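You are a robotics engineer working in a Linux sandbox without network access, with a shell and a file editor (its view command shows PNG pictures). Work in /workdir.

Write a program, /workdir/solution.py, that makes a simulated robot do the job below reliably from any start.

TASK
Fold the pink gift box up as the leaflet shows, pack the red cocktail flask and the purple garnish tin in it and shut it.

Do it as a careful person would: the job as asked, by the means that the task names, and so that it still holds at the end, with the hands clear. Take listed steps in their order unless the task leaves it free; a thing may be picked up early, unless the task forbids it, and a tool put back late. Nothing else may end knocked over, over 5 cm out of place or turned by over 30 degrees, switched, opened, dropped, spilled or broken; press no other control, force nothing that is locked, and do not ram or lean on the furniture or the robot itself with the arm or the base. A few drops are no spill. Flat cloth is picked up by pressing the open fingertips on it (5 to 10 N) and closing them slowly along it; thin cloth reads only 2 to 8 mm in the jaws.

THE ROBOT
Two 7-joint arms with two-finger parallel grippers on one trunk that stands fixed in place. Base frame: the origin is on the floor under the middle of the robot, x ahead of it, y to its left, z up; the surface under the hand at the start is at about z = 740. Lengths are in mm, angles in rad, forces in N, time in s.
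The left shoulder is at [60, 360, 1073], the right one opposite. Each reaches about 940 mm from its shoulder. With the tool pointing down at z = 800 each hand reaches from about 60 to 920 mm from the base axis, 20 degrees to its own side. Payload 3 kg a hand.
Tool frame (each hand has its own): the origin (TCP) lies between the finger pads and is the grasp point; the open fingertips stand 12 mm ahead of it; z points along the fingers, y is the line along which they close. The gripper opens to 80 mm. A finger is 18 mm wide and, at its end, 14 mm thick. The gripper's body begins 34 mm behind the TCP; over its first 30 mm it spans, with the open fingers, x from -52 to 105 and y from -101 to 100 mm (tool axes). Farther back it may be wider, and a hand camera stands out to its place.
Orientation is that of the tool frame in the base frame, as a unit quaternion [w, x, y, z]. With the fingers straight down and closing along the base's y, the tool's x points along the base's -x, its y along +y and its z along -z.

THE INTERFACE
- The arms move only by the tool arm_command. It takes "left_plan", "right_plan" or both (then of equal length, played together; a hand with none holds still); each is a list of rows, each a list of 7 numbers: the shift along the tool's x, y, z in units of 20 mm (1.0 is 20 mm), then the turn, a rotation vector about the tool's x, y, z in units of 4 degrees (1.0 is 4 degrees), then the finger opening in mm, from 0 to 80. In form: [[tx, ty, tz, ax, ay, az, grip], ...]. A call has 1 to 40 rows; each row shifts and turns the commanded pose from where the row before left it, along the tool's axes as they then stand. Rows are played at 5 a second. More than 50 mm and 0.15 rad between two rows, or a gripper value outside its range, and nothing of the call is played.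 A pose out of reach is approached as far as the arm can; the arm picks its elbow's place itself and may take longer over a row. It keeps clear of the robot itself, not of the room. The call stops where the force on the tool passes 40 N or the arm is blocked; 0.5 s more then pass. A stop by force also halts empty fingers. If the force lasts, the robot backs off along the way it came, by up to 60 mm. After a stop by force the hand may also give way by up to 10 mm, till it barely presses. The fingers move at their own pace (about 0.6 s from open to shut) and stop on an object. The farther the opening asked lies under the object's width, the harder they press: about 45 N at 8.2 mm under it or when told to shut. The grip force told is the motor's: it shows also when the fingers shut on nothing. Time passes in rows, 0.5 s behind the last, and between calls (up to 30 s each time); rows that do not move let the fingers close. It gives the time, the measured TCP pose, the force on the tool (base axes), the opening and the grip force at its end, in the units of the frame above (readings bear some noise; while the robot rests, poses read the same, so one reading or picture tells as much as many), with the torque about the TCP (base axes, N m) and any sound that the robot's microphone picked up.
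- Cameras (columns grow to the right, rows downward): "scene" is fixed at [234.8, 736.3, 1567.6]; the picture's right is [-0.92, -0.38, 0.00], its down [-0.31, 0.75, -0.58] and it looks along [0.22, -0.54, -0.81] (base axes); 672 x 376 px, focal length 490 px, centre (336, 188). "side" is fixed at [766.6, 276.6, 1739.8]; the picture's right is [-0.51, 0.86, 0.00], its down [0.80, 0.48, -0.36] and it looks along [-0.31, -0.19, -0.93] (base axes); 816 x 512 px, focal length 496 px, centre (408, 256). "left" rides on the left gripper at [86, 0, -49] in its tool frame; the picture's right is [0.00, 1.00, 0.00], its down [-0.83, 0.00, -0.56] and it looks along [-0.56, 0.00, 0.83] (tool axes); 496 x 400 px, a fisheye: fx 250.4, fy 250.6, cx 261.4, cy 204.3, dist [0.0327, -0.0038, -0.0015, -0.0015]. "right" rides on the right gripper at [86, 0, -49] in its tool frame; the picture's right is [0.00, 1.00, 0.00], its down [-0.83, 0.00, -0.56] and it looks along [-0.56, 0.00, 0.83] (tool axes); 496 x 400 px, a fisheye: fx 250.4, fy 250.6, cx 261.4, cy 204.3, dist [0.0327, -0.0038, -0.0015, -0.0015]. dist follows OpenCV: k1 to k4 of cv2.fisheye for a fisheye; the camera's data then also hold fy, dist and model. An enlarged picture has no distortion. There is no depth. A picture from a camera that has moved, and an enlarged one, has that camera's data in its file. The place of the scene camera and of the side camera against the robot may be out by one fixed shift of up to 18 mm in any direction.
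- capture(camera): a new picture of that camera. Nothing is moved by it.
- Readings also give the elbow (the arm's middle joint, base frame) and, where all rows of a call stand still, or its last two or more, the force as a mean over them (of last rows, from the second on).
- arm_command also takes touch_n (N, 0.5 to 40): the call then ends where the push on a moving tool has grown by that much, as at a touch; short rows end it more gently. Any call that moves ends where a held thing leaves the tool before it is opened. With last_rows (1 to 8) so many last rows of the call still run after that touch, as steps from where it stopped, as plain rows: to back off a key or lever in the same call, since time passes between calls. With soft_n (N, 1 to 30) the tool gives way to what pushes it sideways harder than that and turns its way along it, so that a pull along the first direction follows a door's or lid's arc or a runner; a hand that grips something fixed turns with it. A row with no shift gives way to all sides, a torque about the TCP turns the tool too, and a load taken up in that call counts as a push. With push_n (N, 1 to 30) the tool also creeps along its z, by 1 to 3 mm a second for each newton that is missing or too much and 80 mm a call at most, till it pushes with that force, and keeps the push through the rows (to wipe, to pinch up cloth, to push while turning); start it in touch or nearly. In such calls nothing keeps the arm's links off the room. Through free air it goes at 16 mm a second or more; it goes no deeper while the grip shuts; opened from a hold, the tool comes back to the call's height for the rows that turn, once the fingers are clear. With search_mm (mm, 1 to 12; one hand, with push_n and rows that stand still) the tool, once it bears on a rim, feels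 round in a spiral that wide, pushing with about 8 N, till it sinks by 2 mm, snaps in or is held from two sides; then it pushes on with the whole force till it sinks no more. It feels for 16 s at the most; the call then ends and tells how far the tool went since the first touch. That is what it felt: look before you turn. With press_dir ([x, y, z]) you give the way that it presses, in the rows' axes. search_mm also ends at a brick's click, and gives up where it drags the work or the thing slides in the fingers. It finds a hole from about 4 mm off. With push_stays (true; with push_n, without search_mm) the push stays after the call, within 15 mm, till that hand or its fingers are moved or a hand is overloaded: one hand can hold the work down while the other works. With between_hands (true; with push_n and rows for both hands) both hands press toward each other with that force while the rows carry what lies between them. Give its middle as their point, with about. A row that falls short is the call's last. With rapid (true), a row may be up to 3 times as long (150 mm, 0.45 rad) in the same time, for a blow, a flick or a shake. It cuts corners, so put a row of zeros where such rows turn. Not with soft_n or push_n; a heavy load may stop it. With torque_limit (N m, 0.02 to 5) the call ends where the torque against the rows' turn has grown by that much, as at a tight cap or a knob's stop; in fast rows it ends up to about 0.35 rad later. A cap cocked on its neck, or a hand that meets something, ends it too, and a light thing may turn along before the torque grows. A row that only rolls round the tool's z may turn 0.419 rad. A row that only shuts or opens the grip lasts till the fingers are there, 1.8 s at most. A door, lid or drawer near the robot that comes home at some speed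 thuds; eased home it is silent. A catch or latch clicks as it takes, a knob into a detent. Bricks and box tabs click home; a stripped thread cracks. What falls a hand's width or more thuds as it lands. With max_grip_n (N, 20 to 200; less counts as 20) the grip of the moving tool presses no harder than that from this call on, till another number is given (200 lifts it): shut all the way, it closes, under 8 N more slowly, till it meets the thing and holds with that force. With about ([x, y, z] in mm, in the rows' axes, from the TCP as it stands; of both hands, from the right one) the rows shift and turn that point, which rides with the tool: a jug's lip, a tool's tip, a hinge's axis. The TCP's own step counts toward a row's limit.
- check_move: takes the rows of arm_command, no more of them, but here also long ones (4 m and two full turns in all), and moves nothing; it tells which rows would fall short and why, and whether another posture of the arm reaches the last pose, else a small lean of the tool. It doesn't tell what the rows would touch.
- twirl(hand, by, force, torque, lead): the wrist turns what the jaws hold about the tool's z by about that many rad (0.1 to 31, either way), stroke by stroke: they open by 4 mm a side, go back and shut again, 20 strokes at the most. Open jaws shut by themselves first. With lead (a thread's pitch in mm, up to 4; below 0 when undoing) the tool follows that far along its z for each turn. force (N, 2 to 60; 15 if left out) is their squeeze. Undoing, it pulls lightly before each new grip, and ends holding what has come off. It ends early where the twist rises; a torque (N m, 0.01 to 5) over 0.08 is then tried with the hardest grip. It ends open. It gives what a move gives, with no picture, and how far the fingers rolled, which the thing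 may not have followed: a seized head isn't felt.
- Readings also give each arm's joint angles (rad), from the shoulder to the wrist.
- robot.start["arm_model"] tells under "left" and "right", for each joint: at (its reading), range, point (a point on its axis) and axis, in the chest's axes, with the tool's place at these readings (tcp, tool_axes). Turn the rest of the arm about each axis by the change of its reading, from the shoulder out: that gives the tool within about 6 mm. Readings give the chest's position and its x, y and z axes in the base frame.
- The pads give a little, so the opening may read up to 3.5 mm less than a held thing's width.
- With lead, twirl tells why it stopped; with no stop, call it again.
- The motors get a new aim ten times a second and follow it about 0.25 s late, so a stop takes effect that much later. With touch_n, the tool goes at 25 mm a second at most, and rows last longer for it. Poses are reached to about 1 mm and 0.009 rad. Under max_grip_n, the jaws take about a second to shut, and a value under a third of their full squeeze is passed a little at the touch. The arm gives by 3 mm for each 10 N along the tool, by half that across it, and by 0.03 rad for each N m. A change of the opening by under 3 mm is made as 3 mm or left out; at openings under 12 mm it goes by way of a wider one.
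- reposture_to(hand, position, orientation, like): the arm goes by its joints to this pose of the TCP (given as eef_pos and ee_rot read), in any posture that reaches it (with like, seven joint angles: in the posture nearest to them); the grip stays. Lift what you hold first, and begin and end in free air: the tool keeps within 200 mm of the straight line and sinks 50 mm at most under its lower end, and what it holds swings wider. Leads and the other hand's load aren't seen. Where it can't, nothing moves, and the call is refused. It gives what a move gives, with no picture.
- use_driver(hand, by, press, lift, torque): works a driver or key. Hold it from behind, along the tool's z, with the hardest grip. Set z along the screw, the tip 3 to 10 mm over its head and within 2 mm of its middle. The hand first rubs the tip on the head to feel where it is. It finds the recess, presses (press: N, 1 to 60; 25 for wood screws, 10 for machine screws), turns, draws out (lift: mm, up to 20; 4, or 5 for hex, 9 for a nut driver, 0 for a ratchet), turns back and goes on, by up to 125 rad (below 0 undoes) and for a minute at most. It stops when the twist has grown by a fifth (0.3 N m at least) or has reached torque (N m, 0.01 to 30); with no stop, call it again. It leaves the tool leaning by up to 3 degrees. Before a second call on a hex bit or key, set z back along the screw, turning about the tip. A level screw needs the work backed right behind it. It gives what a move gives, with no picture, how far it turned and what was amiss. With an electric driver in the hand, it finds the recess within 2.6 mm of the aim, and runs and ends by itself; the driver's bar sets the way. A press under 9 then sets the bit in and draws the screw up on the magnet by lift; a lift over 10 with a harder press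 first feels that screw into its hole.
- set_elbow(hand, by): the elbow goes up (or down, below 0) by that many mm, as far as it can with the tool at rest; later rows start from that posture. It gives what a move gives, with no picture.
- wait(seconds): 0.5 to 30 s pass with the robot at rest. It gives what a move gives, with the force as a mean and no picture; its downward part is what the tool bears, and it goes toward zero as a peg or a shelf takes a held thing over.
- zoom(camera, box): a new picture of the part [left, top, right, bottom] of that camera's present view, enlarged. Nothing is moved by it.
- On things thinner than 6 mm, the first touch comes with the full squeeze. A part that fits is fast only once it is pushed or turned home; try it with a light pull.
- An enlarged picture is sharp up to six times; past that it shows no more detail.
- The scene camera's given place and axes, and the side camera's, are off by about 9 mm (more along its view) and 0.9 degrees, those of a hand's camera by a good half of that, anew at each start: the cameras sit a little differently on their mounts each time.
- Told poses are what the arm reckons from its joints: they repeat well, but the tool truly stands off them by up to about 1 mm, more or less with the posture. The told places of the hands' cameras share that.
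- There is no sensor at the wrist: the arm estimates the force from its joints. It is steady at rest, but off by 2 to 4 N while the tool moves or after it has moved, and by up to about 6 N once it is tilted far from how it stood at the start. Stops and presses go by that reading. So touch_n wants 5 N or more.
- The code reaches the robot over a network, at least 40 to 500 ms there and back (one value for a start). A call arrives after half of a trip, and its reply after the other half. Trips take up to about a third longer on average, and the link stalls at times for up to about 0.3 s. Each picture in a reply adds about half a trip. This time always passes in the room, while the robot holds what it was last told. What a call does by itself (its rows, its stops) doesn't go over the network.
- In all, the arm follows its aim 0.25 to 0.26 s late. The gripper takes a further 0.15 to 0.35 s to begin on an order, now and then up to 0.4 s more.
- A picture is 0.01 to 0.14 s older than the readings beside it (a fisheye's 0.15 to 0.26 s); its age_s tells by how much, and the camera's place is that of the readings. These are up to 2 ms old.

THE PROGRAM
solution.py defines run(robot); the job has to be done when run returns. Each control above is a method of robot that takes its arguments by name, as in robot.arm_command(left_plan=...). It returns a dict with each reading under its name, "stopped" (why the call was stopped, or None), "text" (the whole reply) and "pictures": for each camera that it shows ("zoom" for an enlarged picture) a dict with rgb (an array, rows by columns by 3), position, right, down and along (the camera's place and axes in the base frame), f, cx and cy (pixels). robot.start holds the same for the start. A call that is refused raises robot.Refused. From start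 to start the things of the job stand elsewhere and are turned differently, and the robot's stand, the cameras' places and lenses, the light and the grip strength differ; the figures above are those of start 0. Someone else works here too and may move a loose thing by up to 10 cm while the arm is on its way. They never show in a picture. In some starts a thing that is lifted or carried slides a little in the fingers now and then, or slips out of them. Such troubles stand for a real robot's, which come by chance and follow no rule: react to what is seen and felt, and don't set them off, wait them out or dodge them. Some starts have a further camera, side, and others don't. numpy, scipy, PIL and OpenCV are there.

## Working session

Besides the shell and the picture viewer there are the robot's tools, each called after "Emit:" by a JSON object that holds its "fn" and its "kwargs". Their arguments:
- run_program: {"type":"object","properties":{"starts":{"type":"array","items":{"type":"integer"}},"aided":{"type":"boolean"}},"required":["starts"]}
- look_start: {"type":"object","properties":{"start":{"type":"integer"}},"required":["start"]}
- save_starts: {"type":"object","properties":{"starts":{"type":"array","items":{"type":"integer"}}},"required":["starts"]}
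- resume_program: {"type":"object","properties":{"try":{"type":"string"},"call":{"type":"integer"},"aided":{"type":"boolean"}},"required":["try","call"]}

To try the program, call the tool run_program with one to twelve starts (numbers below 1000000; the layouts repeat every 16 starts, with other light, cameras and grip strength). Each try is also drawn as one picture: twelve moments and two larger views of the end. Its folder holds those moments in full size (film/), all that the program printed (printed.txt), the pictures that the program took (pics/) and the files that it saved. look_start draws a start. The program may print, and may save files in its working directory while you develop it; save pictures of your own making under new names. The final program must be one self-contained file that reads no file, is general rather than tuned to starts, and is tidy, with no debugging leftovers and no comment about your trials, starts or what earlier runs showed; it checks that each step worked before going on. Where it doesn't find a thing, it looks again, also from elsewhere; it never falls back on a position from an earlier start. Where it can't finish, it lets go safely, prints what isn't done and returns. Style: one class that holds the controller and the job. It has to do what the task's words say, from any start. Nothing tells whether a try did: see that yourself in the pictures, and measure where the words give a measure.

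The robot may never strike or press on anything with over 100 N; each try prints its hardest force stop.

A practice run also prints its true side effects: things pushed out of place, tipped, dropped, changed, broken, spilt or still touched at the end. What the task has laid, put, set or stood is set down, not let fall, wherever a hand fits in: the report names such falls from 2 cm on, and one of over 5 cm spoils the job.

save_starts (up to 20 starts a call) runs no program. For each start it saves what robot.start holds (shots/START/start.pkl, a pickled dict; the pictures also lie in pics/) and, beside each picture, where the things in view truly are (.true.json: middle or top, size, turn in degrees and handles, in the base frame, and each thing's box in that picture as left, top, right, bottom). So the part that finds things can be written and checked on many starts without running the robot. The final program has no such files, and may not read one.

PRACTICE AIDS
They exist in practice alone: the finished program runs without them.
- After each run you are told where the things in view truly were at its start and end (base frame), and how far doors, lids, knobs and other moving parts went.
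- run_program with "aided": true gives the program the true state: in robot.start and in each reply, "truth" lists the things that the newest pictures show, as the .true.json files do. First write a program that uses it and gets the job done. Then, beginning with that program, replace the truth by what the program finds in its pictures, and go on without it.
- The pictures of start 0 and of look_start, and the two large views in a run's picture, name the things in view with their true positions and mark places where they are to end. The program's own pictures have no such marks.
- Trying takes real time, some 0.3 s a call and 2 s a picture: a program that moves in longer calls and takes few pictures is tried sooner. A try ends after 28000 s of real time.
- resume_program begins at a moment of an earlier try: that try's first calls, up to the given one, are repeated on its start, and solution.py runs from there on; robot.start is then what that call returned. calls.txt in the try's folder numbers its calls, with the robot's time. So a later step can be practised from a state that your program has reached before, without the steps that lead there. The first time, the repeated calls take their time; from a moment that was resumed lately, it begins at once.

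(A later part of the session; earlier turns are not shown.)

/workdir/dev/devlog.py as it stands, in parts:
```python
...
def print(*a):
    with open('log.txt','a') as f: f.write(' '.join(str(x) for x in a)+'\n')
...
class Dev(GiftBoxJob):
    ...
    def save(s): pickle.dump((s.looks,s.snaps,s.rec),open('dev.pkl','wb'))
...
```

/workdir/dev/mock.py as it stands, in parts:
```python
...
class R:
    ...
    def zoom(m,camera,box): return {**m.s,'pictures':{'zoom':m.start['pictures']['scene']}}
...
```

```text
truly, at the end (base frame, mm): pink gift box middle [461.0, 164.0, 741.0], turned -179.0 degrees; red cocktail flask middle [457.0, 183.0, 752.0], turned -90.0 degrees; pink gift box inside top [461.0, 162.0, 743.0], turned -179.0 degrees; purple garnish tin middle [460.0, 125.0, 751.0], turned -135.0 degrees; red oak chip tin middle [445.0, 720.0, 763.0], turned -90.0 degrees; pink gift box wall top middle [460.0, 242.0, 795.0], turned to 89.2 degrees (shut 90.0, open 0.0); pink gift box back wall middle [462.0, 81.0, 768.0], turned to 87.6 degrees (shut 90.0, open 0.0); blue almond dish middle [550.0, 715.0, 754.0], turned -90.0 degrees; pink gift box right back ear middle [415.0, 84.0, 768.0], turned to 89.5 degrees (shut 90.0, open 0.0); pink gift box front wall middle [460.0, 245.0, 768.0], turned to 89.5 degrees (shut 90.0, open 0.0); pink gift box right front ear middle [412.0, 241.0, 768.0], turned to 89.6 degrees (shut 90.0, open 0.0); pink gift box inner wall middle [460.0, 238.0, 768.0], turned to 90.0 degrees (shut 90.0, open 0.0); pink gift box lid flap middle [460.0, 234.0, 772.0], turned to 87.2 degrees (shut 90.0, open 0.0); pink gift box left back ear middle [510.0, 86.0, 768.0], turned to 89.5 degrees (shut 90.0, open 0.0); pink gift box left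 front ear middle [507.0, 243.0, 768.0], turned to 89.6 degrees (shut 90.0, open 0.0); leaflet middle [786.0, 434.0, 873.0], turned -86.0 degrees
truly, parts that move: pink gift box right side turns from 90 (shut) to 0 (open) degrees: -0 at the start, -0 to 127.1 on the way, 89.8 at the end; pink gift box right back ear turns from 90 (shut) to 0 (open) degrees: 0 at the start, 0 to 137.6 on the way, 89.5 at the end; pink gift box back wall turns from 90 (shut) to 0 (open) degrees: -0 at the start, -0.3 to 90.5 on the way, 87.6 at the end; pink gift box lid flap turns from 90 (shut) to 0 (open) degrees: 0 at the start, -10.4 to 111.6 on the way, 87.2 at the end; pink gift box right front ear turns from 90 (shut) to 0 (open) degrees: -0 at the start, -0 to 132.1 on the way, 89.6 at the end; pink gift box front wall turns from 90 (shut) to 0 (open) degrees: -0 at the start, -1.5 to 90.6 on the way, 89.5 at the end; pink gift box left lid wing turns from 90 (shut) to 0 (open) degrees: 0 at the start, 0 to 150.9 on the way, 90 at the end; pink gift box left side turns from 90 (shut) to 0 (open) degrees: -0 at the start, -0 to 129.3 on the way, 89.3 at the end
The box is folded, packed and shut.

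start 78: the program ran to its end; ended at 883 s after 477 calls; force stops 0; side effects: none; picture: runs/063_start78/film.png
truly, at the start (base frame, mm): pink gift box middle [606.0, 106.0, 741.0], turned 161.0 degrees; red cocktail flask middle [597.0, -326.0, 749.0], turned 54.0 degrees; pink gift box inside top [606.0, 105.0, 743.0], turned 161.0 degrees; purple garnish tin middle [832.0, -369.0, 748.0], turned 38.0 degrees; pink gift box right side middle [508.0, 139.0, 741.0], turned to -0.0 degrees (shut 90.0, open 0.0); pink gift box lid flap middle [507.0, -187.0, 741.0], turned to 0.0 degrees (shut 90.0, open 0.0); pink gift box right back ear middle [474.0, 37.0, 741.0], turned to 0.0 degrees (shut 90.0, open 0.0); pink gift box right front ear middle [543.0, 241.0, 741.0], turned to -0.0 degrees (shut 90.0, open 0.0); pink gift box back wall middle [571.0, 4.0, 741.0], turned to -0.0 degrees (shut 90.0, open 0.0); pink gift box front wall middle [641.0, 209.0, 741.0], turned to -0.0 degrees (shut 90.0, open 0.0); pink gift box wall top middle [650.0, 237.0, 741.0], turned to -0.0 degrees (shut 90.0, open 0.0); pink gift box left side middle [704.0, 73.0, 741.0], turned to -0.0 degrees (shut 90.0, open 0.0); pink gift box right lid wing middle [450.0, -67.0, 741.0], turned to 0.0 degrees (shut 90.0, open 0.0); pink gift box inner wall middle [660.0, 265.0, 741.0], turned to -0.0 degrees (shut 90.0, open 0.0); pink gift box left back ear middle [669.0, -29.0, 741.0], turned to 0.0 degrees (shut 90.0, open 0.0); pink gift box lid middle [538.0, -94.0, 741.0], turned to 0.0 degrees (shut 90.0, open 0.0)
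truly, at the end (base frame, mm): pink gift box middle [555.0, 195.0, 741.0], turned 178.0 degrees; red cocktail flask middle [556.0, 212.0, 752.0], turned 88.0 degrees; pink gift box inside top [555.0, 193.0, 743.0], turned 178.0 degrees; purple garnish tin middle [553.0, 153.0, 751.0], turned -54.0 degrees; red oak chip tin middle [545.0, 620.0, 763.0], turned -90.0 degrees; pink gift box wall top middle [558.0, 273.0, 795.0], turned to 89.4 degrees (shut 90.0, open 0.0); pink gift box right front ear middle [511.0, 275.0, 768.0], turned to 89.6 degrees (shut 90.0, open 0.0); blue almond dish middle [650.0, 615.0, 754.0], turned -90.0 degrees; pink gift box front wall middle [558.0, 276.0, 768.0], turned to 89.5 degrees (shut 90.0, open 0.0); pink gift box lid flap middle [558.0, 265.0, 773.0], turned to 87.5 degrees (shut 90.0, open 0.0); pink gift box inner wall middle [558.0, 269.0, 768.0], turned to 89.8 degrees (shut 90.0, open 0.0); pink gift box left front ear middle [606.0, 271.0, 768.0], turned to 89.6 degrees (shut 90.0, open 0.0); small whisky glass middle [650.0, 697.0, 780.0], turned -90.0 degrees; pink gift box right back ear middle [505.0, 118.0, 768.0], turned to 89.5 degrees (shut 90.0, open 0.0); pink gift box back wall middle [552.0, 112.0, 768.0], turned to 87.6 degrees (shut 90.0, open 0.0); pink gift box right lid wing middle [483.0, 193.0, 774.0], turned to 88.0 degrees (shut 90.0, open 0.0)
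truly, parts that move: pink gift box right side turns from 90 (shut) to 0 (open) degrees: -0 at the start, -0 to 126.7 on the way, 89.8 at the end; pink gift box lid flap turns from 90 (shut) to 0 (open) degrees: 0 at the start, -8.5 to 115.3 on the way, 87.5 at the end; pink gift box right back ear turns from 90 (shut) to 0 (open) degrees: 0 at the start, 0 to 139.6 on the way, 89.5 at the end; pink gift box right front ear turns from 90 (shut) to 0 (open) degrees: -0 at the start, -0 to 140 on the way, 89.6 at the end; pink gift box back wall turns from 90 (shut) to 0 (open) degrees: -0 at the start, -0.3 to 90.5 on the way, 87.6 at the end; pink gift box front wall turns from 90 (shut) to 0 (open) degrees: -0 at the start, -2.6 to 90.5 on the way, 89.5 at the end; pink gift box wall top turns from 90 (shut) to 0 (open) degrees: -0 at the start, -0.6 to 98.3 on the way, 89.4 at the end; pink gift box left side turns from 90 (shut) to 0 (open) degrees: -0 at the start, -0 to 133.2 on the way, 89.3 at the end
The box is folded, packed and shut.

start 79: the program ran to its end; ended at 857 s after 510 calls; force stops 0; side effects: none; picture: runs/063_start79/film.png
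truly, at the start (base frame, mm): pink gift box middle [686.0, 156.0, 741.0], turned 11.0 degrees; red cocktail flask middle [829.0, -237.0, 749.0], turned 148.0 degrees; pink gift box inside top [686.0, 158.0, 743.0], turned 11.0 degrees; purple garnish tin middle [604.0, -243.0, 748.0], turned -164.0 degrees; pink gift box left back ear middle [564.0, 241.0, 741.0], turned to 0.0 degrees (shut 90.0, open 0.0); pink gift box left side middle [585.0, 136.0, 741.0], turned to -0.0 degrees (shut 90.0, open 0.0); pink gift box back wall middle [665.0, 262.0, 741.0], turned to -0.0 degrees (shut 90.0, open 0.0); pink gift box left front ear middle [607.0, 30.0, 741.0], turned to -0.0 degrees (shut 90.0, open 0.0); pink gift box left lid wing middle [553.0, 348.0, 741.0], turned to 0.0 degrees (shut 90.0, open 0.0); pink gift box lid middle [644.0, 363.0, 741.0], turned to 0.0 degrees (shut 90.0, open 0.0); pink gift box front wall middle [708.0, 50.0, 741.0], turned to -0.0 degrees (shut 90.0, open 0.0); pink gift box wall top middle [714.0, 21.0, 741.0], turned to -0.0 degrees (shut 90.0, open 0.0); pink gift box right back ear middle [766.0, 282.0, 741.0], turned to 0.0 degrees (shut 90.0, open 0.0); pink gift box right side middle [788.0, 177.0, 741.0], turned to -0.0 degrees (shut 90.0, open 0.0); pink gift box inner wall middle [720.0, -8.0, 741.0], turned to -0.0 degrees (shut 90.0, open 0.0); pink gift box right lid wing middle [734.0, 385.0, 741.0], turned to 0.0 degrees (shut 90.0, open 0.0)
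truly, at the end (base frame, mm): pink gift box middle [601.0, 176.0, 741.0], turned -179.0 degrees; red cocktail flask middle [599.0, 196.0, 752.0], turned 91.0 degrees; pink gift box inside top [601.0, 174.0, 743.0], turned -179.0 degrees; purple garnish tin middle [601.0, 138.0, 751.0], turned 106.0 degrees; red oak chip tin middle [595.0, 620.0, 763.0], turned -90.0 degrees; pink gift box wall top middle [600.0, 254.0, 795.0], turned to 88.5 degrees (shut 90.0, open 0.0); pink gift box right front ear middle [553.0, 253.0, 768.0], turned to 89.6 degrees (shut 90.0, open 0.0); oak smoker top middle [592.0, 713.0, 759.0], turned -90.0 degrees; pink gift box front wall middle [600.0, 258.0, 768.0], turned to 89.5 degrees (shut 90.0, open 0.0); pink gift box lid flap middle [600.0, 246.0, 775.0], turned to 88.6 degrees (shut 90.0, open 0.0); blue almond dish middle [700.0, 615.0, 754.0], turned -90.0 degrees; pink gift box inner wall middle [600.0, 250.0, 768.0], turned to 90.7 degrees (shut 90.0, open 0.0); pink gift box right back ear middle [555.0, 97.0, 768.0], turned to 89.5 degrees (shut 90.0, open 0.0); pink gift box back wall middle [603.0, 93.0, 768.0], turned to 87.9 degrees (shut 90.0, open 0.0); pink gift box left front ear middle [648.0, 255.0, 768.0], turned to 89.6 degrees (shut 90.0, open 0.0); small whisky glass middle [700.0, 697.0, 780.0], turned -90.0 degrees
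truly, parts that move: pink gift box left back ear turns from 90 (shut) to 0 (open) degrees: 0 at the start, 0 to 141.7 on the way, 89.5 at the end; pink gift box left side turns from 90 (shut) to 0 (open) degrees: -0 at the start, -0 to 126.4 on the way, 89.2 at the end; pink gift box back wall turns from 90 (shut) to 0 (open) degrees: -0 at the start, -1.7 to 90.5 on the way, 87.9 at the end; pink gift box left front ear turns from 90 (shut) to 0 (open) degrees: -0 at the start, -0 to 142.7 on the way, 89.6 at the end; pink gift box left lid wing turns from 90 (shut) to 0 (open) degrees: 0 at the start, 0 to 151.7 on the way, 90.4 at the end; pink gift box lid turns from 90 (shut) to 0 (open) degrees: 0 at the start, -0.7 to 91.1 on the way, 91.1 at the end; pink gift box front wall turns from 90 (shut) to 0 (open) degrees: -0 at the start, -1.4 to 90.7 on the way, 89.5 at the end; pink gift box wall top turns from 90 (shut) to 0 (open) degrees: -0 at the start, -0.2 to 96.8 on the way, 88.5 at the end
The box is folded, packed and shut.

start 80: the program ran to its end; ended at 1025 s after 514 calls; force stops 0; side effects: none; picture: runs/063_start80/film.png
truly, at the start (base frame, mm): pink gift box middle [458.0, 306.0, 741.0], turned -176.0 degrees; red cocktail flask middle [666.0, -131.0, 749.0], turned -35.0 degrees; pink gift box inside top [458.0, 304.0, 743.0], turned -176.0 degrees; purple garnish tin middle [408.0, -93.0, 748.0], turned 162.0 degrees; pink gift box right side middle [355.0, 298.0, 741.0], turned to -0.0 degrees (shut 90.0, open 0.0); pink gift box right front ear middle [348.0, 406.0, 741.0], turned to -0.0 degrees (shut 90.0, open 0.0); pink gift box front wall middle [450.0, 414.0, 741.0], turned to -0.0 degrees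 (shut 90.0, open 0.0); pink gift box wall top middle [448.0, 444.0, 741.0], turned to -0.0 degrees (shut 90.0, open 0.0); pink gift box inner wall middle [446.0, 473.0, 741.0], turned to -0.0 degrees (shut 90.0, open 0.0); pink gift box right back ear middle [364.0, 191.0, 741.0], turned to 0.0 degrees (shut 90.0, open 0.0); pink gift box back wall middle [466.0, 198.0, 741.0], turned to -0.0 degrees (shut 90.0, open 0.0); pink gift box left side middle [561.0, 314.0, 741.0], turned to -0.0 degrees (shut 90.0, open 0.0); pink gift box left front ear middle [553.0, 421.0, 741.0], turned to -0.0 degrees (shut 90.0, open 0.0); pink gift box left back ear middle [569.0, 207.0, 741.0], turned to 0.0 degrees (shut 90.0, open 0.0); pink gift box left lid wing middle [567.0, 99.0, 741.0], turned to 0.0 degrees (shut 90.0, open 0.0); pink gift box right lid wing middle [382.0, 85.0, 741.0], turned to 0.0 degrees (shut 90.0, open 0.0)
truly, at the end (base frame, mm): pink gift box middle [458.0, 171.0, 741.0], turned -180.0 degrees; red cocktail flask middle [455.0, 192.0, 752.0], turned -90.0 degrees; pink gift box inside top [458.0, 169.0, 743.0], turned -180.0 degrees; purple garnish tin middle [457.0, 133.0, 751.0], turned 71.0 degrees; pink gift box wall top middle [458.0, 250.0, 795.0], turned to 89.3 degrees (shut 90.0, open 0.0); pink gift box front wall middle [458.0, 253.0, 768.0], turned to 89.5 degrees (shut 90.0, open 0.0); pink gift box lid flap middle [458.0, 241.0, 775.0], turned to 88.3 degrees (shut 90.0, open 0.0); pink gift box right front ear middle [411.0, 250.0, 768.0], turned to 89.6 degrees (shut 90.0, open 0.0); pink gift box inner wall middle [458.0, 246.0, 768.0], turned to 89.9 degrees (shut 90.0, open 0.0); pink gift box left front ear middle [506.0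, 250.0, 768.0], turned to 89.6 degrees (shut 90.0, open 0.0); pink gift box back wall middle [458.0, 88.0, 768.0], turned to 87.6 degrees (shut 90.0, open 0.0); pink gift box right back ear middle [411.0, 93.0, 768.0], turned to 89.5 degrees (shut 90.0, open 0.0); pink gift box left back ear middle [506.0, 93.0, 768.0], turned to 89.4 degrees (shut 90.0, open 0.0); red oak chip tin middle [445.0, 770.0, 763.0], turned -90.0 degrees; blue almond dish middle [550.0, 765.0, 754.0], turned -90.0 degrees; pink gift box lid middle [458.0, 164.0, 796.0], turned to 91.3 degrees (shut 90.0, open 0.0)
truly, parts that move: pink gift box right side turns from 90 (shut) to 0 (open) degrees: -0 at the start, -0 to 126.6 on the way, 90 at the end; pink gift box right front ear turns from 90 (shut) to 0 (open) degrees: -0 at the start, -0 to 135.8 on the way, 89.6 at the end; pink gift box front wall turns from 90 (shut) to 0 (open) degrees: -0 at the start, -1.4 to 90.5 on the way, 89.5 at the end; pink gift box wall top turns from 90 (shut) to 0 (open) degrees: -0 at the start, -0.3 to 97.6 on the way, 89.3 at the end; pink gift box inner wall turns from 90 (shut) to 0 (open) degrees: -0 at the start, -0.2 to 101 on the way, 89.9 at the end; pink gift box right back ear turns from 90 (shut) to 0 (open) degrees: 0 at the start, 0 to 141.9 on the way, 89.5 at the end; pink gift box back wall turns from 90 (shut) to 0 (open) degrees: -0 at the start, -0.2 to 90.5 on the way, 87.6 at the end; pink gift box left side turns from 90 (shut) to 0 (open) degrees: -0 at the start, -0 to 131.7 on the way, 89.2 at the end
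The box is folded, packed and shut.

start 81: the program ran to its end; ended at 818 s after 519 calls; force stops 0; side effects: none; picture: runs/063_start81/film.png
truly, at the start (base frame, mm): pink gift box middle [545.0, 201.0, 741.0], turned -163.0 degrees; red cocktail flask middle [483.0, -146.0, 749.0], turned 141.0 degrees; pink gift box inside top [546.0, 199.0, 743.0], turned -163.0 degrees; purple garnish tin middle [730.0, -186.0, 748.0], turned -81.0 degrees; pink gift box right front ear middle [416.0, 275.0, 741.0], turned to -0.0 degrees (shut 90.0, open 0.0); pink gift box front wall middle [515.0, 305.0, 741.0], turned to -0.0 degrees (shut 90.0, open 0.0); pink gift box wall top middle [506.0, 333.0, 741.0], turned to -0.0 degrees (shut 90.0, open 0.0); pink gift box inner wall middle [498.0, 362.0, 741.0], turned to -0.0 degrees (shut 90.0, open 0.0); pink gift box right side middle [446.0, 172.0, 741.0], turned to -0.0 degrees (shut 90.0, open 0.0); pink gift box lid flap middle [634.0, -96.0, 741.0], turned to 0.0 degrees (shut 90.0, open 0.0); pink gift box left front ear middle [614.0, 333.0, 741.0], turned to -0.0 degrees (shut 90.0, open 0.0); pink gift box lid middle [606.0, -2.0, 741.0], turned to 0.0 degrees (shut 90.0, open 0.0); pink gift box left side middle [644.0, 230.0, 741.0], turned to -0.0 degrees (shut 90.0, open 0.0); pink gift box right lid wing middle [518.0, -31.0, 741.0], turned to 0.0 degrees (shut 90.0, open 0.0); pink gift box right back ear middle [477.0, 68.0, 741.0], turned to 0.0 degrees (shut 90.0, open 0.0); pink gift box left lid wing middle [695.0, 22.0, 741.0], turned to 0.0 degrees (shut 90.0, open 0.0)
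truly, at the end (base frame, mm): pink gift box middle [492.0, 180.0, 741.0], turned -177.0 degrees; red cocktail flask middle [488.0, 200.0, 752.0], turned 93.0 degrees; pink gift box inside top [492.0, 178.0, 743.0], turned -177.0 degrees; purple garnish tin middle [493.0, 142.0, 751.0], turned -168.0 degrees; pink gift box wall top middle [488.0, 258.0, 795.0], turned to 89.0 degrees (shut 90.0, open 0.0); pink gift box front wall middle [488.0, 261.0, 768.0], turned to 89.5 degrees (shut 90.0, open 0.0); pink gift box right front ear middle [441.0, 256.0, 768.0], turned to 89.6 degrees (shut 90.0, open 0.0); pink gift box lid flap middle [488.0, 250.0, 775.0], turned to 88.1 degrees (shut 90.0, open 0.0); pink gift box inner wall middle [488.0, 254.0, 768.0], turned to 90.2 degrees (shut 90.0, open 0.0); pink gift box left front ear middle [535.0, 260.0, 768.0], turned to 89.6 degrees (shut 90.0, open 0.0); pink gift box right back ear middle [448.0, 99.0, 768.0], turned to 89.5 degrees (shut 90.0, open 0.0); pink gift box back wall middle [496.0, 97.0, 768.0], turned to 87.7 degrees (shut 90.0, open 0.0); red oak chip tin middle [495.0, 770.0, 763.0], turned -90.0 degrees; pink gift box left back ear middle [543.0, 104.0, 768.0], turned to 89.4 degrees (shut 90.0, open 0.0); pink gift box lid middle [492.0, 173.0, 796.0], turned to 91.5 degrees (shut 90.0, open 0.0); blue almond dish middle [600.0, 765.0, 754.0], turned -90.0 degrees
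truly, parts that move: pink gift box right front ear turns from 90 (shut) to 0 (open) degrees: -0 at the start, -0 to 136.4 on the way, 89.6 at the end; pink gift box front wall turns from 90 (shut) to 0 (open) degrees: -0 at the start, -1 to 90.5 on the way, 89.5 at the end; pink gift box wall top turns from 90 (shut) to 0 (open) degrees: -0 at the start, -0.1 to 97.8 on the way, 89 at the end; pink gift box inner wall turns from 90 (shut) to 0 (open) degrees: -0 at the start, -0.1 to 100.5 on the way, 90.2 at the end; pink gift box right side turns from 90 (shut) to 0 (open) degrees: -0 at the start, -0 to 126.6 on the way, 89.9 at the end; pink gift box lid flap turns from 90 (shut) to 0 (open) degrees: 0 at the start, -9.9 to 116 on the way, 88.1 at the end; pink gift box left front ear turns from 90 (shut) to 0 (open) degrees: -0 at the start, -0 to 140.2 on the way, 89.6 at the end; pink gift box lid turns from 90 (shut) to 0 (open) degrees: 0 at the start, -0.2 to 91.5 on the way, 91.5 at the end
The box is folded, packed and shut.

start 82: the program ran to its end; ended at 945 s after 544 calls; force stops 0; side effects: none; picture: runs/063_start82/film.png
truly, at the start (base frame, mm): pink gift box middle [555.0, 152.0, 741.0], turned -168.0 degrees; red cocktail flask middle [618.0, -227.0, 749.0], turned -91.0 degrees; pink gift box inside top [555.0, 150.0, 743.0], turned -168.0 degrees; purple garnish tin middle [444.0, -122.0, 748.0], turned -172.0 degrees; pink gift box front wall middle [531.0, 258.0, 741.0], turned to -0.0 degrees (shut 90.0, open 0.0); pink gift box wall top middle [525.0, 287.0, 741.0], turned to -0.0 degrees (shut 90.0, open 0.0); pink gift box inner wall middle [518.0, 315.0, 741.0], turned to -0.0 degrees (shut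 90.0, open 0.0); pink gift box right front ear middle [431.0, 235.0, 741.0], turned to -0.0 degrees (shut 90.0, open 0.0); pink gift box left front ear middle [632.0, 279.0, 741.0], turned to -0.0 degrees (shut 90.0, open 0.0); pink gift box right side middle [454.0, 129.0, 741.0], turned to -0.0 degrees (shut 90.0, open 0.0); pink gift box left side middle [655.0, 174.0, 741.0], turned to -0.0 degrees (shut 90.0, open 0.0); pink gift box back wall middle [578.0, 46.0, 741.0], turned to -0.0 degrees (shut 90.0, open 0.0); pink gift box lid flap middle [622.0, -150.0, 741.0], turned to 0.0 degrees (shut 90.0, open 0.0); pink gift box right lid wing middle [511.0, -78.0, 741.0], turned to 0.0 degrees (shut 90.0, open 0.0); pink gift box right back ear middle [477.0, 25.0, 741.0], turned to 0.0 degrees (shut 90.0, open 0.0); pink gift box left back ear middle [678.0, 69.0, 741.0], turned to 0.0 degrees (shut 90.0, open 0.0)
truly, at the end (base frame, mm): pink gift box middle [503.0, 179.0, 741.0], turned 178.0 degrees; pink gift box inside top [503.0, 177.0, 743.0], turned 178.0 degrees; purple garnish tin middle [500.0, 139.0, 751.0], turned 95.0 degrees; pink gift box wall top middle [506.0, 258.0, 795.0], turned to 88.8 degrees (shut 90.0, open 0.0); red oak chip tin middle [495.0, 720.0, 763.0], turned -90.0 degrees; pink gift box right front ear middle [459.0, 259.0, 768.0], turned to 89.6 degrees (shut 90.0, open 0.0); pink gift box front wall middle [507.0, 261.0, 768.0], turned to 89.5 degrees (shut 90.0, open 0.0); pink gift box lid flap middle [506.0, 249.0, 775.0], turned to 88.2 degrees (shut 90.0, open 0.0); pink gift box inner wall middle [506.0, 254.0, 768.0], turned to 90.4 degrees (shut 90.0, open 0.0); pink gift box right back ear middle [453.0, 102.0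, 768.0], turned to 89.5 degrees (shut 90.0, open 0.0); pink gift box back wall middle [500.0, 96.0, 768.0], turned to 87.5 degrees (shut 90.0, open 0.0); blue almond dish middle [600.0, 715.0, 754.0], turned -90.0 degrees; pink gift box left back ear middle [548.0, 99.0, 768.0], turned to 89.4 degrees (shut 90.0, open 0.0); pink gift box lid middle [503.0, 172.0, 796.0], turned to 91.4 degrees (shut 90.0, open 0.0); pink gift box right lid wing middle [431.0, 178.0, 776.0], turned to 89.8 degrees (shut 90.0, open 0.0); pink gift box right side middle [427.0, 182.0, 768.0], turned to 89.9 degrees (shut 90.0, open 0.0)
truly, parts that move: pink gift box front wall turns from 90 (shut) to 0 (open) degrees: -0 at the start, -2.3 to 90.6 on the way, 89.5 at the end; pink gift box wall top turns from 90 (shut) to 0 (open) degrees: -0 at the start, -0.6 to 97.9 on the way, 88.8 at the end; pink gift box inner wall turns from 90 (shut) to 0 (open) degrees: -0 at the start, -0.4 to 109.5 on the way, 90.4 at the end; pink gift box right front ear turns from 90 (shut) to 0 (open) degrees: -0 at the start, -0 to 140 on the way, 89.6 at the end; pink gift box left front ear turns from 90 (shut) to 0 (open) degrees: -0 at the start, -0 to 141.2 on the way, 89.6 at the end; pink gift box right side turns from 90 (shut) to 0 (open) degrees: -0 at the start, -0 to 127.1 on the way, 89.9 at the end; pink gift box left side turns from 90 (shut) to 0 (open) degrees: -0 at the start, -0 to 134 on the way, 89.2 at the end; pink gift box back wall turns from 90 (shut) to 0 (open) degrees: -0 at the start, -0.2 to 90.5 on the way, 87.5 at the end
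raise the near side: not done yet
The box is folded, packed and shut.

start 83: the program ran to its end; ended at 1113 s after 657 calls; force stops 0; side effects: none; picture: runs/063_start83/film.png
truly, at the start (base frame, mm): pink gift box middle [649.0, 300.0, 741.0], turned 17.0 degrees; red cocktail flask middle [631.0, -22.0, 749.0], turned 77.0 degrees; pink gift box inside top [649.0, 301.0, 743.0], turned 17.0 degrees; purple garnish tin middle [865.0, 46.0, 748.0], turned 150.0 degrees; pink gift box left back ear middle [519.0, 371.0, 741.0], turned to 0.0 degrees (shut 90.0, open 0.0); pink gift box left side middle [551.0, 269.0, 741.0], turned to -0.0 degrees (shut 90.0, open 0.0); pink gift box back wall middle [617.0, 403.0, 741.0], turned to -0.0 degrees (shut 90.0, open 0.0); pink gift box left lid wing middle [497.0, 477.0, 741.0], turned to 0.0 degrees (shut 90.0, open 0.0); pink gift box lid middle [586.0, 501.0, 741.0], turned to 0.0 degrees (shut 90.0, open 0.0); pink gift box left front ear middle [583.0, 166.0, 741.0], turned to -0.0 degrees (shut 90.0, open 0.0); pink gift box front wall middle [682.0, 196.0, 741.0], turned to -0.0 degrees (shut 90.0, open 0.0); pink gift box right back ear middle [715.0, 433.0, 741.0], turned to 0.0 degrees (shut 90.0, open 0.0); pink gift box right side middle [748.0, 330.0, 741.0], turned to -0.0 degrees (shut 90.0, open 0.0); pink gift box right lid wing middle [673.0, 532.0, 741.0], turned to 0.0 degrees (shut 90.0, open 0.0); pink gift box wall top middle [690.0, 168.0, 741.0], turned to -0.0 degrees (shut 90.0, open 0.0); pink gift box lid flap middle [557.0, 595.0, 741.0], turned to 0.0 degrees (shut 90.0, open 0.0)
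truly, at the end (base frame, mm): pink gift box middle [557.0, 199.0, 741.0], turned 179.0 degrees; red cocktail flask middle [555.0, 221.0, 752.0], turned 88.0 degrees; pink gift box inside top [557.0, 197.0, 743.0], turned 179.0 degrees; purple garnish tin middle [555.0, 163.0, 751.0], turned 60.0 degrees; pink gift box wall top middle [558.0, 278.0, 795.0], turned to 88.7 degrees (shut 90.0, open 0.0); pink gift box right front ear middle [511.0, 278.0, 768.0], turned to 89.6 degrees (shut 90.0, open 0.0); pink gift box front wall middle [558.0, 281.0, 768.0], turned to 89.5 degrees (shut 90.0, open 0.0); pink gift box lid flap middle [558.0, 269.0, 773.0], turned to 87.3 degrees (shut 90.0, open 0.0); pink gift box inner wall middle [558.0, 274.0, 768.0], turned to 90.5 degrees (shut 90.0, open 0.0); pink gift box left front ear middle [605.0, 277.0, 768.0], turned to 89.6 degrees (shut 90.0, open 0.0); pink gift box right back ear middle [508.0, 121.0, 768.0], turned to 89.5 degrees (shut 90.0, open 0.0); pink gift box right lid wing middle [484.0, 196.0, 774.0], turned to 89.2 degrees (shut 90.0, open 0.0); pink gift box right side middle [480.0, 200.0, 768.0], turned to 90.3 degrees (shut 90.0, open 0.0); pink gift box lid middle [557.0, 192.0, 794.0], turned to 92.4 degrees (shut 90.0, open 0.0); pink gift box back wall middle [555.0, 116.0, 768.0], turned to 87.6 degrees (shut 90.0, open 0.0); pink gift box left back ear middle [603.0, 120.0, 768.0], turned to 89.4 degrees (shut 90.0, open 0.0)
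truly, parts that move: pink gift box left back ear turns from 90 (shut) to 0 (open) degrees: 0 at the start, 0 to 140.3 on the way, 89.4 at the end; pink gift box left side turns from 90 (shut) to 0 (open) degrees: -0 at the start, -0 to 126.4 on the way, 89.3 at the end; pink gift box back wall turns from 90 (shut) to 0 (open) degrees: -0 at the start, -1.7 to 90.5 on the way, 87.6 at the end; pink gift box left lid wing turns from 90 (shut) to 0 (open) degrees: 0 at the start, 0 to 153.9 on the way, 91.9 at the end; pink gift box lid turns from 90 (shut) to 0 (open) degrees: 0 at the start, -0.6 to 92.4 on the way, 92.4 at the end; pink gift box left front ear turns from 90 (shut) to 0 (open) degrees: -0 at the start, -0 to 145.3 on the way, 89.6 at the end; pink gift box front wall turns from 90 (shut) to 0 (open) degrees: -0 at the start, -0.5 to 90.7 on the way, 89.5 at the end; pink gift box right back ear turns from 90 (shut) to 0 (open) degrees: 0 at the start, 0 to 143.1 on the way, 89.5 at the end
turn the blank round: stopped in row 7 (left hand): the held thing left the tool; the commanded pose is now the measured one
The box is folded, packed and shut.
```

```bash
cd /workdir; ls runs/063_start83 runs/063_start83/film; cat runs/063_start83/printed.txt; sed -n 1,3p runs/063_start83/calls.txt | cut -c1-300; grep -n -i "left the tool\|thud\|heard" runs/063_start8*/calls.txt | cut -c1-250 | head -20
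```

```text
runs/063_start83:
calls.txt
film
film.png
pics
printed.txt
solution.py

runs/063_start83/film:
00_0s.png
01_41s.png
02_76s.png
03_127s.png
04_187s.png
05_261s.png
06_367s.png
07_514s.png
08_673s.png
09_832s.png
10_986s.png
11_1113s.png
turn the blank round: stopped in row 7 (left hand): the held thing left the tool; the commanded pose is now the measured one
The box is folded, packed and shut.
1 0.2 s check_move
2 2.8 s arm_command
3 4.1 s reposture_to
```

View /workdir/runs/063_start83/film.png

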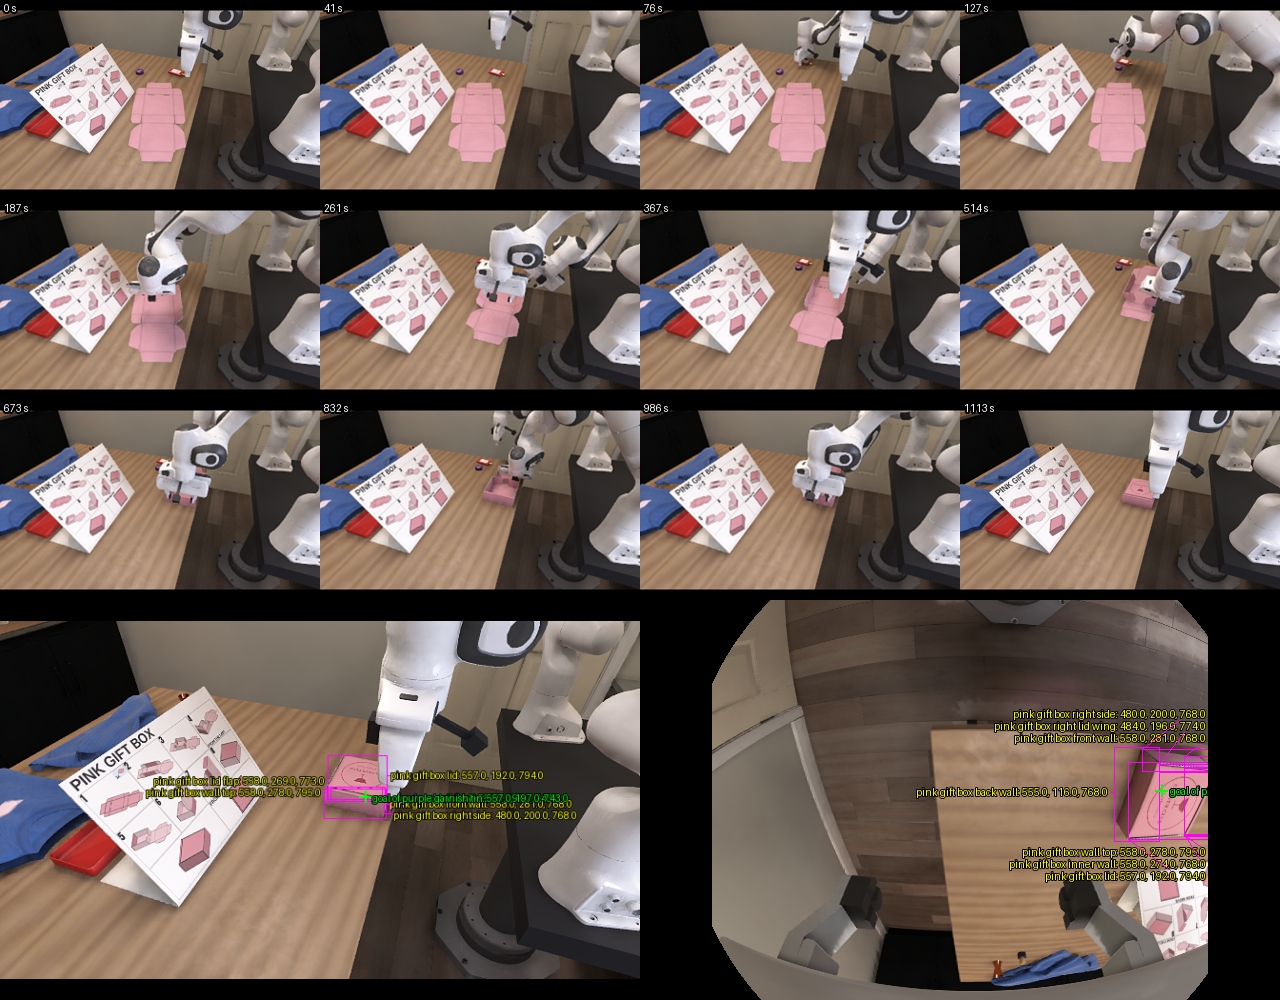

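```bash
cd /workdir && ls; ls dev | tr '\n' ' '; find . -iname "*leaf*" | head; ls runs/001* runs/002_start6/pics 2>/dev/null | head -40
```

```text
dev
keep
pics
runs
shots
solution.py
src
start0
a.png arm.py b.png brief.sh c.png devlog.py e1.py e10.py e11.py e12.py e13.py e14.py e15.py e16.py e17.py e18.py e19.py e2.py e20.py e21.py e3.py e4.py e5.py e6.py e7.py e8.py e9.py ed.py fail.py geo.py joints.py last.sh lib.py m_left.png m_right.png m_scene.png m_side.png mall.sh margins.py mk.sh mock.py mock2.py mock3.py mont.py multi.py once.py p1.py p2.py p3.py p4.py p5.py p6.py p7.py p8.py pic.py q1.py rebuild.py rect.py refit.py refit2.py relook.py rolltrace.py snap.py t1.py t2.py t3.py t4.py t5.py t6.py things.py top.py trace.py vt.py x1.py runs/002_start6/pics:
000_left.json
000_left.png
000_right.json
000_right.png
000_scene.json
000_scene.png
000_side.json
000_side.png
001_zoom.json
001_zoom.png
002_zoom.json
002_zoom.png
003_zoom.json
003_zoom.png
004_zoom.json
004_zoom.png
005_zoom.json
005_zoom.png
006_zoom.json
006_zoom.png
007_zoom.json
007_zoom.png
008_zoom.json
008_zoom.png
009_zoom.json
009_zoom.png
012_zoom.json
012_zoom.png
```

```bash
cd /workdir && python3 - <<'E'
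from PIL import Image
import glob
fs=sorted(glob.glob('runs/002_start6/pics/*zoom.png'))
ims=[Image.open(f).convert('RGB') for f in fs]
print([ (f[-12:],i.size) for f,i in zip(fs,ims)])
W=420
out=Image.new('RGB',(W*4,330*3))
for k,i in enumerate(ims[:12]):
    i=i.copy(); i.thumbnail((W,330)); out.paste(i,((k%4)*W,(k//4)*330))
out.save('dev/a.png')
E
```

```text
[('001_zoom.png', (672, 376)), ('002_zoom.png', (672, 376)), ('003_zoom.png', (672, 376)), ('004_zoom.png', (672, 376)), ('005_zoom.png', (672, 376)), ('006_zoom.png', (496, 496)), ('007_zoom.png', (496, 496)), ('008_zoom.png', (496, 496)), ('009_zoom.png', (496, 496)), ('012_zoom.png', (496, 496))]
```

View /workdir/dev/a.png

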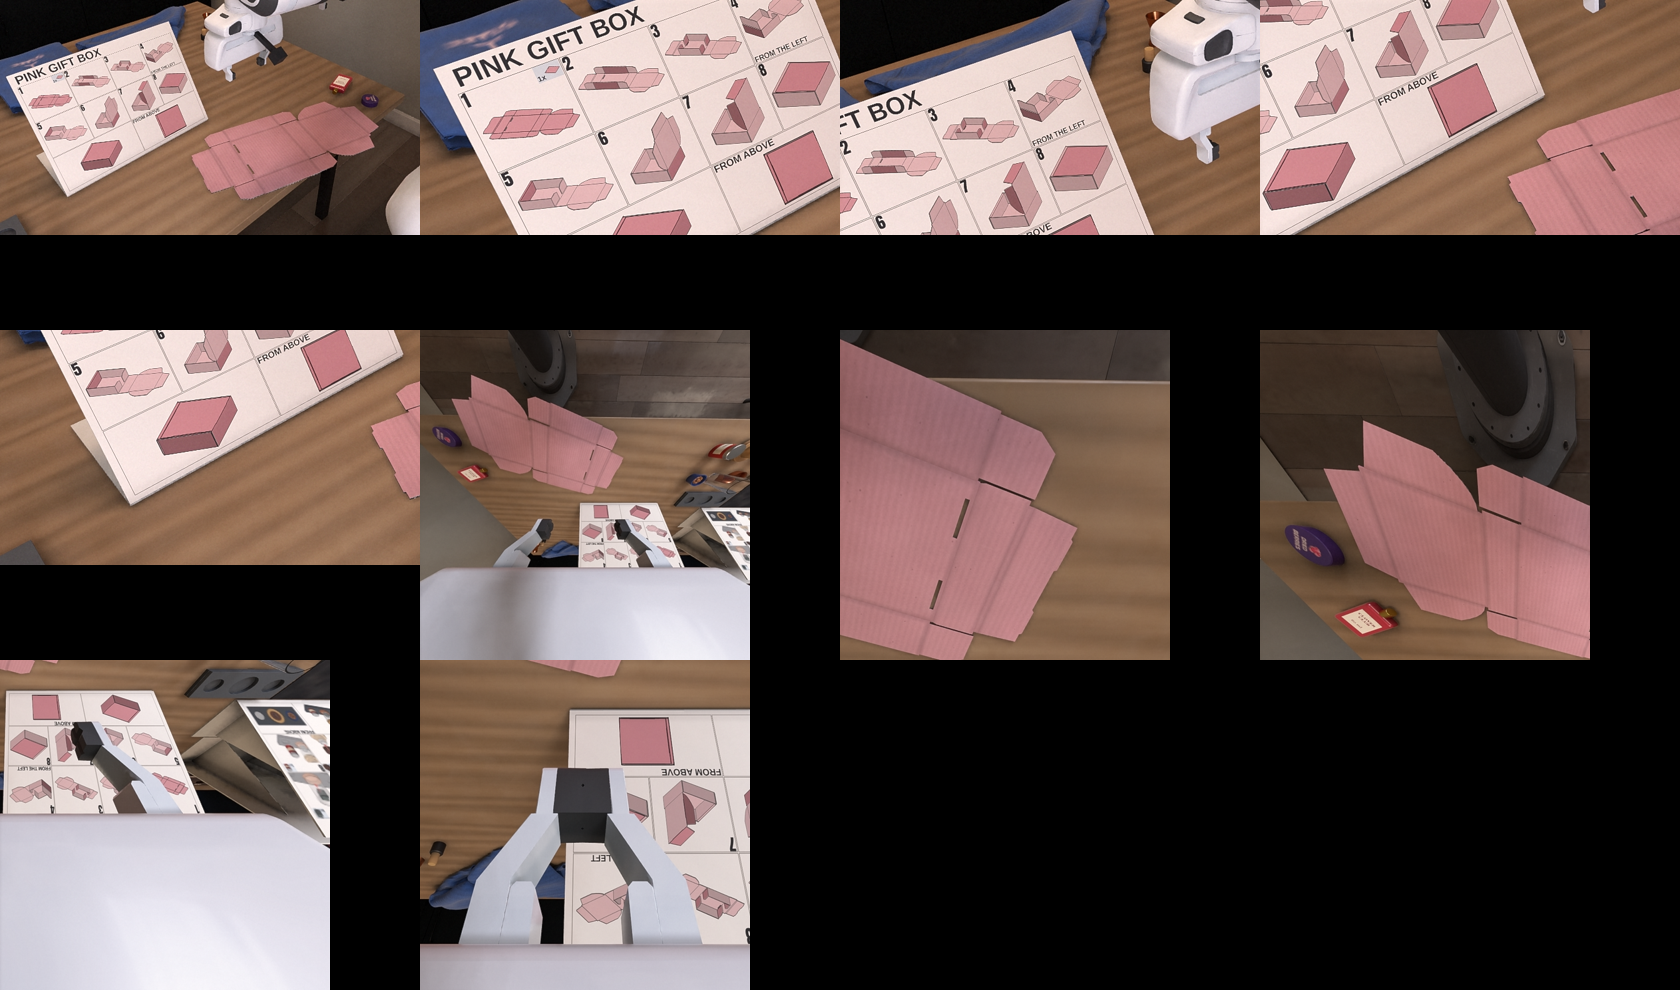

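```bash
cd /workdir
cp -r src keep/src_063; cat dev/devlog.py; cat dev/snap.py; cat dev/mall.sh; cat dev/ed.py
```

```text
# ---------------------------------------------------------------- development wrapper
import pickle, base64, traceback, time
np.set_printoptions(precision=1, suppress=True, linewidth=220)
def print(*a):
    with open('log.txt','a') as f: f.write(' '.join(str(x) for x in a)+'\n')
TN={'front':'front wall','rim':'wall top','inner':'inner wall','back':'back wall','lid':'lid','flap':'lid flap'}
for _s,_w in ((1,'right'),(-1,'left')):
    TN.update({part('side',_s):f'{_w} side',part('wing',_s):f'{_w} lid wing',part('front ear',_s):f'{_w} front ear',part('back ear',_s):f'{_w} back ear'})
PIV={'pink gift box':((0,0),[]),'left side':((0,-76.5),[]),'right side':((0,76.5),[]),'front wall':((81.5,0),[]),'back wall':((-81.5,0),[]),
 'lid':((-134.5,0),['back wall']),'lid flap':((-287.5,0),['back wall','lid']),'wall top':((134.5,0),['front wall']),'inner wall':((141.3,0),['front wall','wall top'])}
SNAP=None; FROM=0; UPTO=99; TRACE=False
KEEP=('home','aim','opening','holder','pinching','clicks','cast','state','edge','table_end','station','things')
def short(n): return ''.join(w[0] for w in n.rstrip('+-').split())+(n[-1] if n[-1] in '+-' else n[1])
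class Dev(GiftBoxJob):
    def __init__(s,robot):
        s.n=0; s.T={}; s.fresh=set(); s.looks=[]; s.snaps={}; s.pics={}; s.stage=0; s.rec=[]
        super().__init__(robot)
        if SNAP:
            d=pickle.loads(base64.b64decode(SNAP)); s.n=d.pop('n'); s.__dict__.update(d)
    def call(s,control,**k):
        s.n+=1; r=super().call(control,**k); t=r.get('truth')
        if t:
            if isinstance(t,dict): t=t['things']
            t={x['name'].replace('pink gift box ',''):x for x in t}; s.T.update(t); s.fresh=set(t)
        if control=='check_move':
            s.why=[v for q,v in r.items() if 'short' in q]
            if s.why: print('     check',str(s.why)[:170])
        elif control!='capture':
            s.rec.append(dict(n=s.n,control=control,who='/'.join(f.name for f in traceback.extract_stack() if f.name not in ('call','play','move','<lambda>','step','fold_step','run','_f','<module>'))[-60:],hands=[h for h in HANDS if h+'_plan' in k or k.get('hand')==h],r={q:v for q,v in r.items() if q not in ('pictures','truth','text')},aim=dict(s.aim),state=dict(s.state),truth=s.true_state(),ttext=s.true_text(),things={q:s.T[q] for q in s.fresh if 'flask' in q or 'tin' in q}))
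            for l in r['text'].split('\n'):
                if not l.startswith(('clock','left_','right_','chest','left joints','right joints','stops so far','hardest')): print(f'  NOTE #{s.n} {traceback.extract_stack()[-4].name}/{traceback.extract_stack()[-5].name}:',l[:200])
            if TRACE and s.station is not None:
                B=s.axes.T; print(f'      #{s.n}',*[f"{h[0]}{B@(s.pose(h)[0]-s.at(0,0,0))} F{B@s.force(h)} g{s.width(h):.1f}" for h in HANDS if h+'_plan' in k],s.true_text())
        return r
    def capture(s,hand):
        v=super().capture(hand); v['n']=s.n; return v
    def true_state(s):
        if 'pink gift box' not in s.T: return None
        A=[];Q=[]; b=s.T['pink gift box']
        for n,(p,par) in PIV.items():
            if n in s.fresh and all(q in s.fresh and abs(s.T[q]['now'])<3 for q in par): A.append(p); Q.append(s.T[n].get('pivot',s.T[n]['centre'])[:2])
        if len(A)<3: c,yaw=b['centre'][:2],b['yaw']-90
        else:
            A,Q=np.array(A,float),np.array(Q,float); a,q=A-A.mean(0),Q-Q.mean(0)
            yaw=np.degrees(np.arctan2((a[:,0]*q[:,1]-a[:,1]*q[:,0]).sum(),(a*q).sum())); c=Q.mean(0)-rot(UP,yaw)[:2,:2]@A.mean(0)
        return {'x':c[0],'y':c[1],'yaw':yaw%360,**{n:s.T[t]['now'] for n,t in TN.items() if t in s.fresh}}
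    def true_text(s):
        t=s.true_state()
        return '' if not t else f"T({t['x']:.0f},{t['y']:.0f},{t['yaw']:.0f}) "+' '.join(f'{short(n)}{t[n]:.0f}' for n in TN if abs(t.get(n,0))>3)
    def refine(s,*a,**k):
        r=super().refine(*a,**k); s.q=r[2:]; return r
    def fit(s,views,state,panels=()):
        r=super().fit(views,state,panels); t=s.true_state(); st=traceback.extract_stack()
        who=[f.name for f in st if f.name not in ('fit','observe','look','approach')][-1]
        s.looks.append(dict(n=[(v['n'],v['hand']) for v in views],prior=dict(state),panels=panels,result=r and dict(r),truth=t,cast=dict(s.cast),who=who))
        o=f"[{s.reading['clock']:.0f}] #{s.n} {who} {views[0]['hand'][0]} n{s.q[0]} {s.q[1]:.2f}"
        if r is None: o+=' FAILED '+s.true_text()
        else:
            o+=f" ({r['x']:.0f},{r['y']:.0f},{r['yaw']:.0f})"
            if t: o+=f" e{np.array([r['x']-t['x'],r['y']-t['y'],(r['yaw']-t['yaw']+180)%360-180])}"
            o+=' '+' '.join(f"{short(n)}{r[n]:.0f}"+(f"/{t[n]:.0f}" if t and n in t else '') for n in TN if n in panels or (t and n in t and abs(t[n]-r[n])>6))
        print(o); return r
    def find_thing(s,views,name):
        r=super().find_thing(views,name); t=s.T.get({'flask':'red cocktail flask','tin':'purple garnish tin'}[name])
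        print(f"[{s.reading['clock']:.0f}] #{s.n} {name}",r and (r[0]+(9.5*unit(r[1]) if name=='flask' else 0),round(r[1])),t and (t['centre'],t['yaw']+90,t['tilt'])); return r
    def step(s,what,action,done=None,panels=()):
        if done is None or not done():
            s.snaps[s.n]=(s.stage,what,pickle.dumps({'n':s.n,**{k:getattr(s,k) for k in KEEP}})); print(f'== #{s.n} {what}'); s.save()
        return super().step(what,action,done,panels)
    def choose_station(s):
        super().choose_station(); t=s.true_state(); r=s.state
        print('edge',s.edge,s.table_end,'station',s.station,'pose',np.array([r[k] for k in POSE]),t and np.array([r[k]-t[k] for k in POSE]),'mount',np.array([r[k] for k in MOUNT]))
    def save(s): pickle.dump((s.looks,s.snaps,s.rec),open('dev.pkl','wb'))
for _i,_n in enumerate(('prepare','fold_sides','fold_ears','fold_front','fold_back','pack_things','shut_box')):
    def _f(s,_i=_i,_n=_n):
        if FROM<=_i<=UPTO: s.stage=_i; getattr(GiftBoxJob,_n)(s)
    setattr(Dev,_n,_f)
def run(robot):
    d=Dev(robot)
    try: d.run()
    except Exception: print(traceback.format_exc())
    print('END',d.reading['clock'],d.true_text()); d.save()
# snap.py RUN [n] [UPTO] : list snaps, or build solution.py that goes on from snap n; prints the call number for resume_program
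import sys,pickle,glob,base64,subprocess,re
d=glob.glob(f'/workdir/runs/{sys.argv[1]}*')[0]; looks,snaps,rec=pickle.load(open(d+'/dev.pkl','rb'))
if len(sys.argv)<3:
    for n,(st,what,_) in snaps.items(): print(n,st,what,[round(r['r']['clock'],1) for r in rec if r['n']<=n][-1:])
    sys.exit()
n=int(sys.argv[2]); st,what,b=snaps[n]
open('/tmp/snap.py','w').write(f"SNAP={base64.b64encode(b)!r}; FROM={st}; UPTO={sys.argv[3] if len(sys.argv)>3 else 99}\n")
subprocess.run(['/workdir/src/build.sh','dev/devlog.py','/tmp/snap.py'])
t=[r['r']['clock'] for r in rec if r['n']<=n][-1]; print(d,what,'last move at',t)
L=open(d+'/calls.txt').read().splitlines()
for l in L:
    m=re.findall(r'[\d.]+',l)
    if len(m)>1 and t-0.5<float(m[1])<t+4: print(l[:100])
#!/bin/bash
cd /workdir; python3 dev/mock3.py 0 1 2 3 4 5 6 7 > /tmp/m1.txt 2>&1 &  python3 dev/mock3.py 8 9 10 11 12 13 14 15 > /tmp/m2.txt 2>&1; wait; cat /tmp/m1.txt /tmp/m2.txt | grep -v 'hand-hand.*short 0\|^The box is folded\|r7$'
# from ed import sub, between : exact edits in src/
def sub(f,a,b):
    p=f'/workdir/src/{f}.py'; s=open(p).read(); assert s.count(a)==1,(f,a[:60],s.count(a)); open(p,'w').write(s.replace(a,b))
def between(f,a,z,b):
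    p=f'/workdir/src/{f}.py'; s=open(p).read(); i=s.index(a); j=s.index(z,i+1) if z else len(s); open(p,'w').write(s[:i]+b+s[j:])
```

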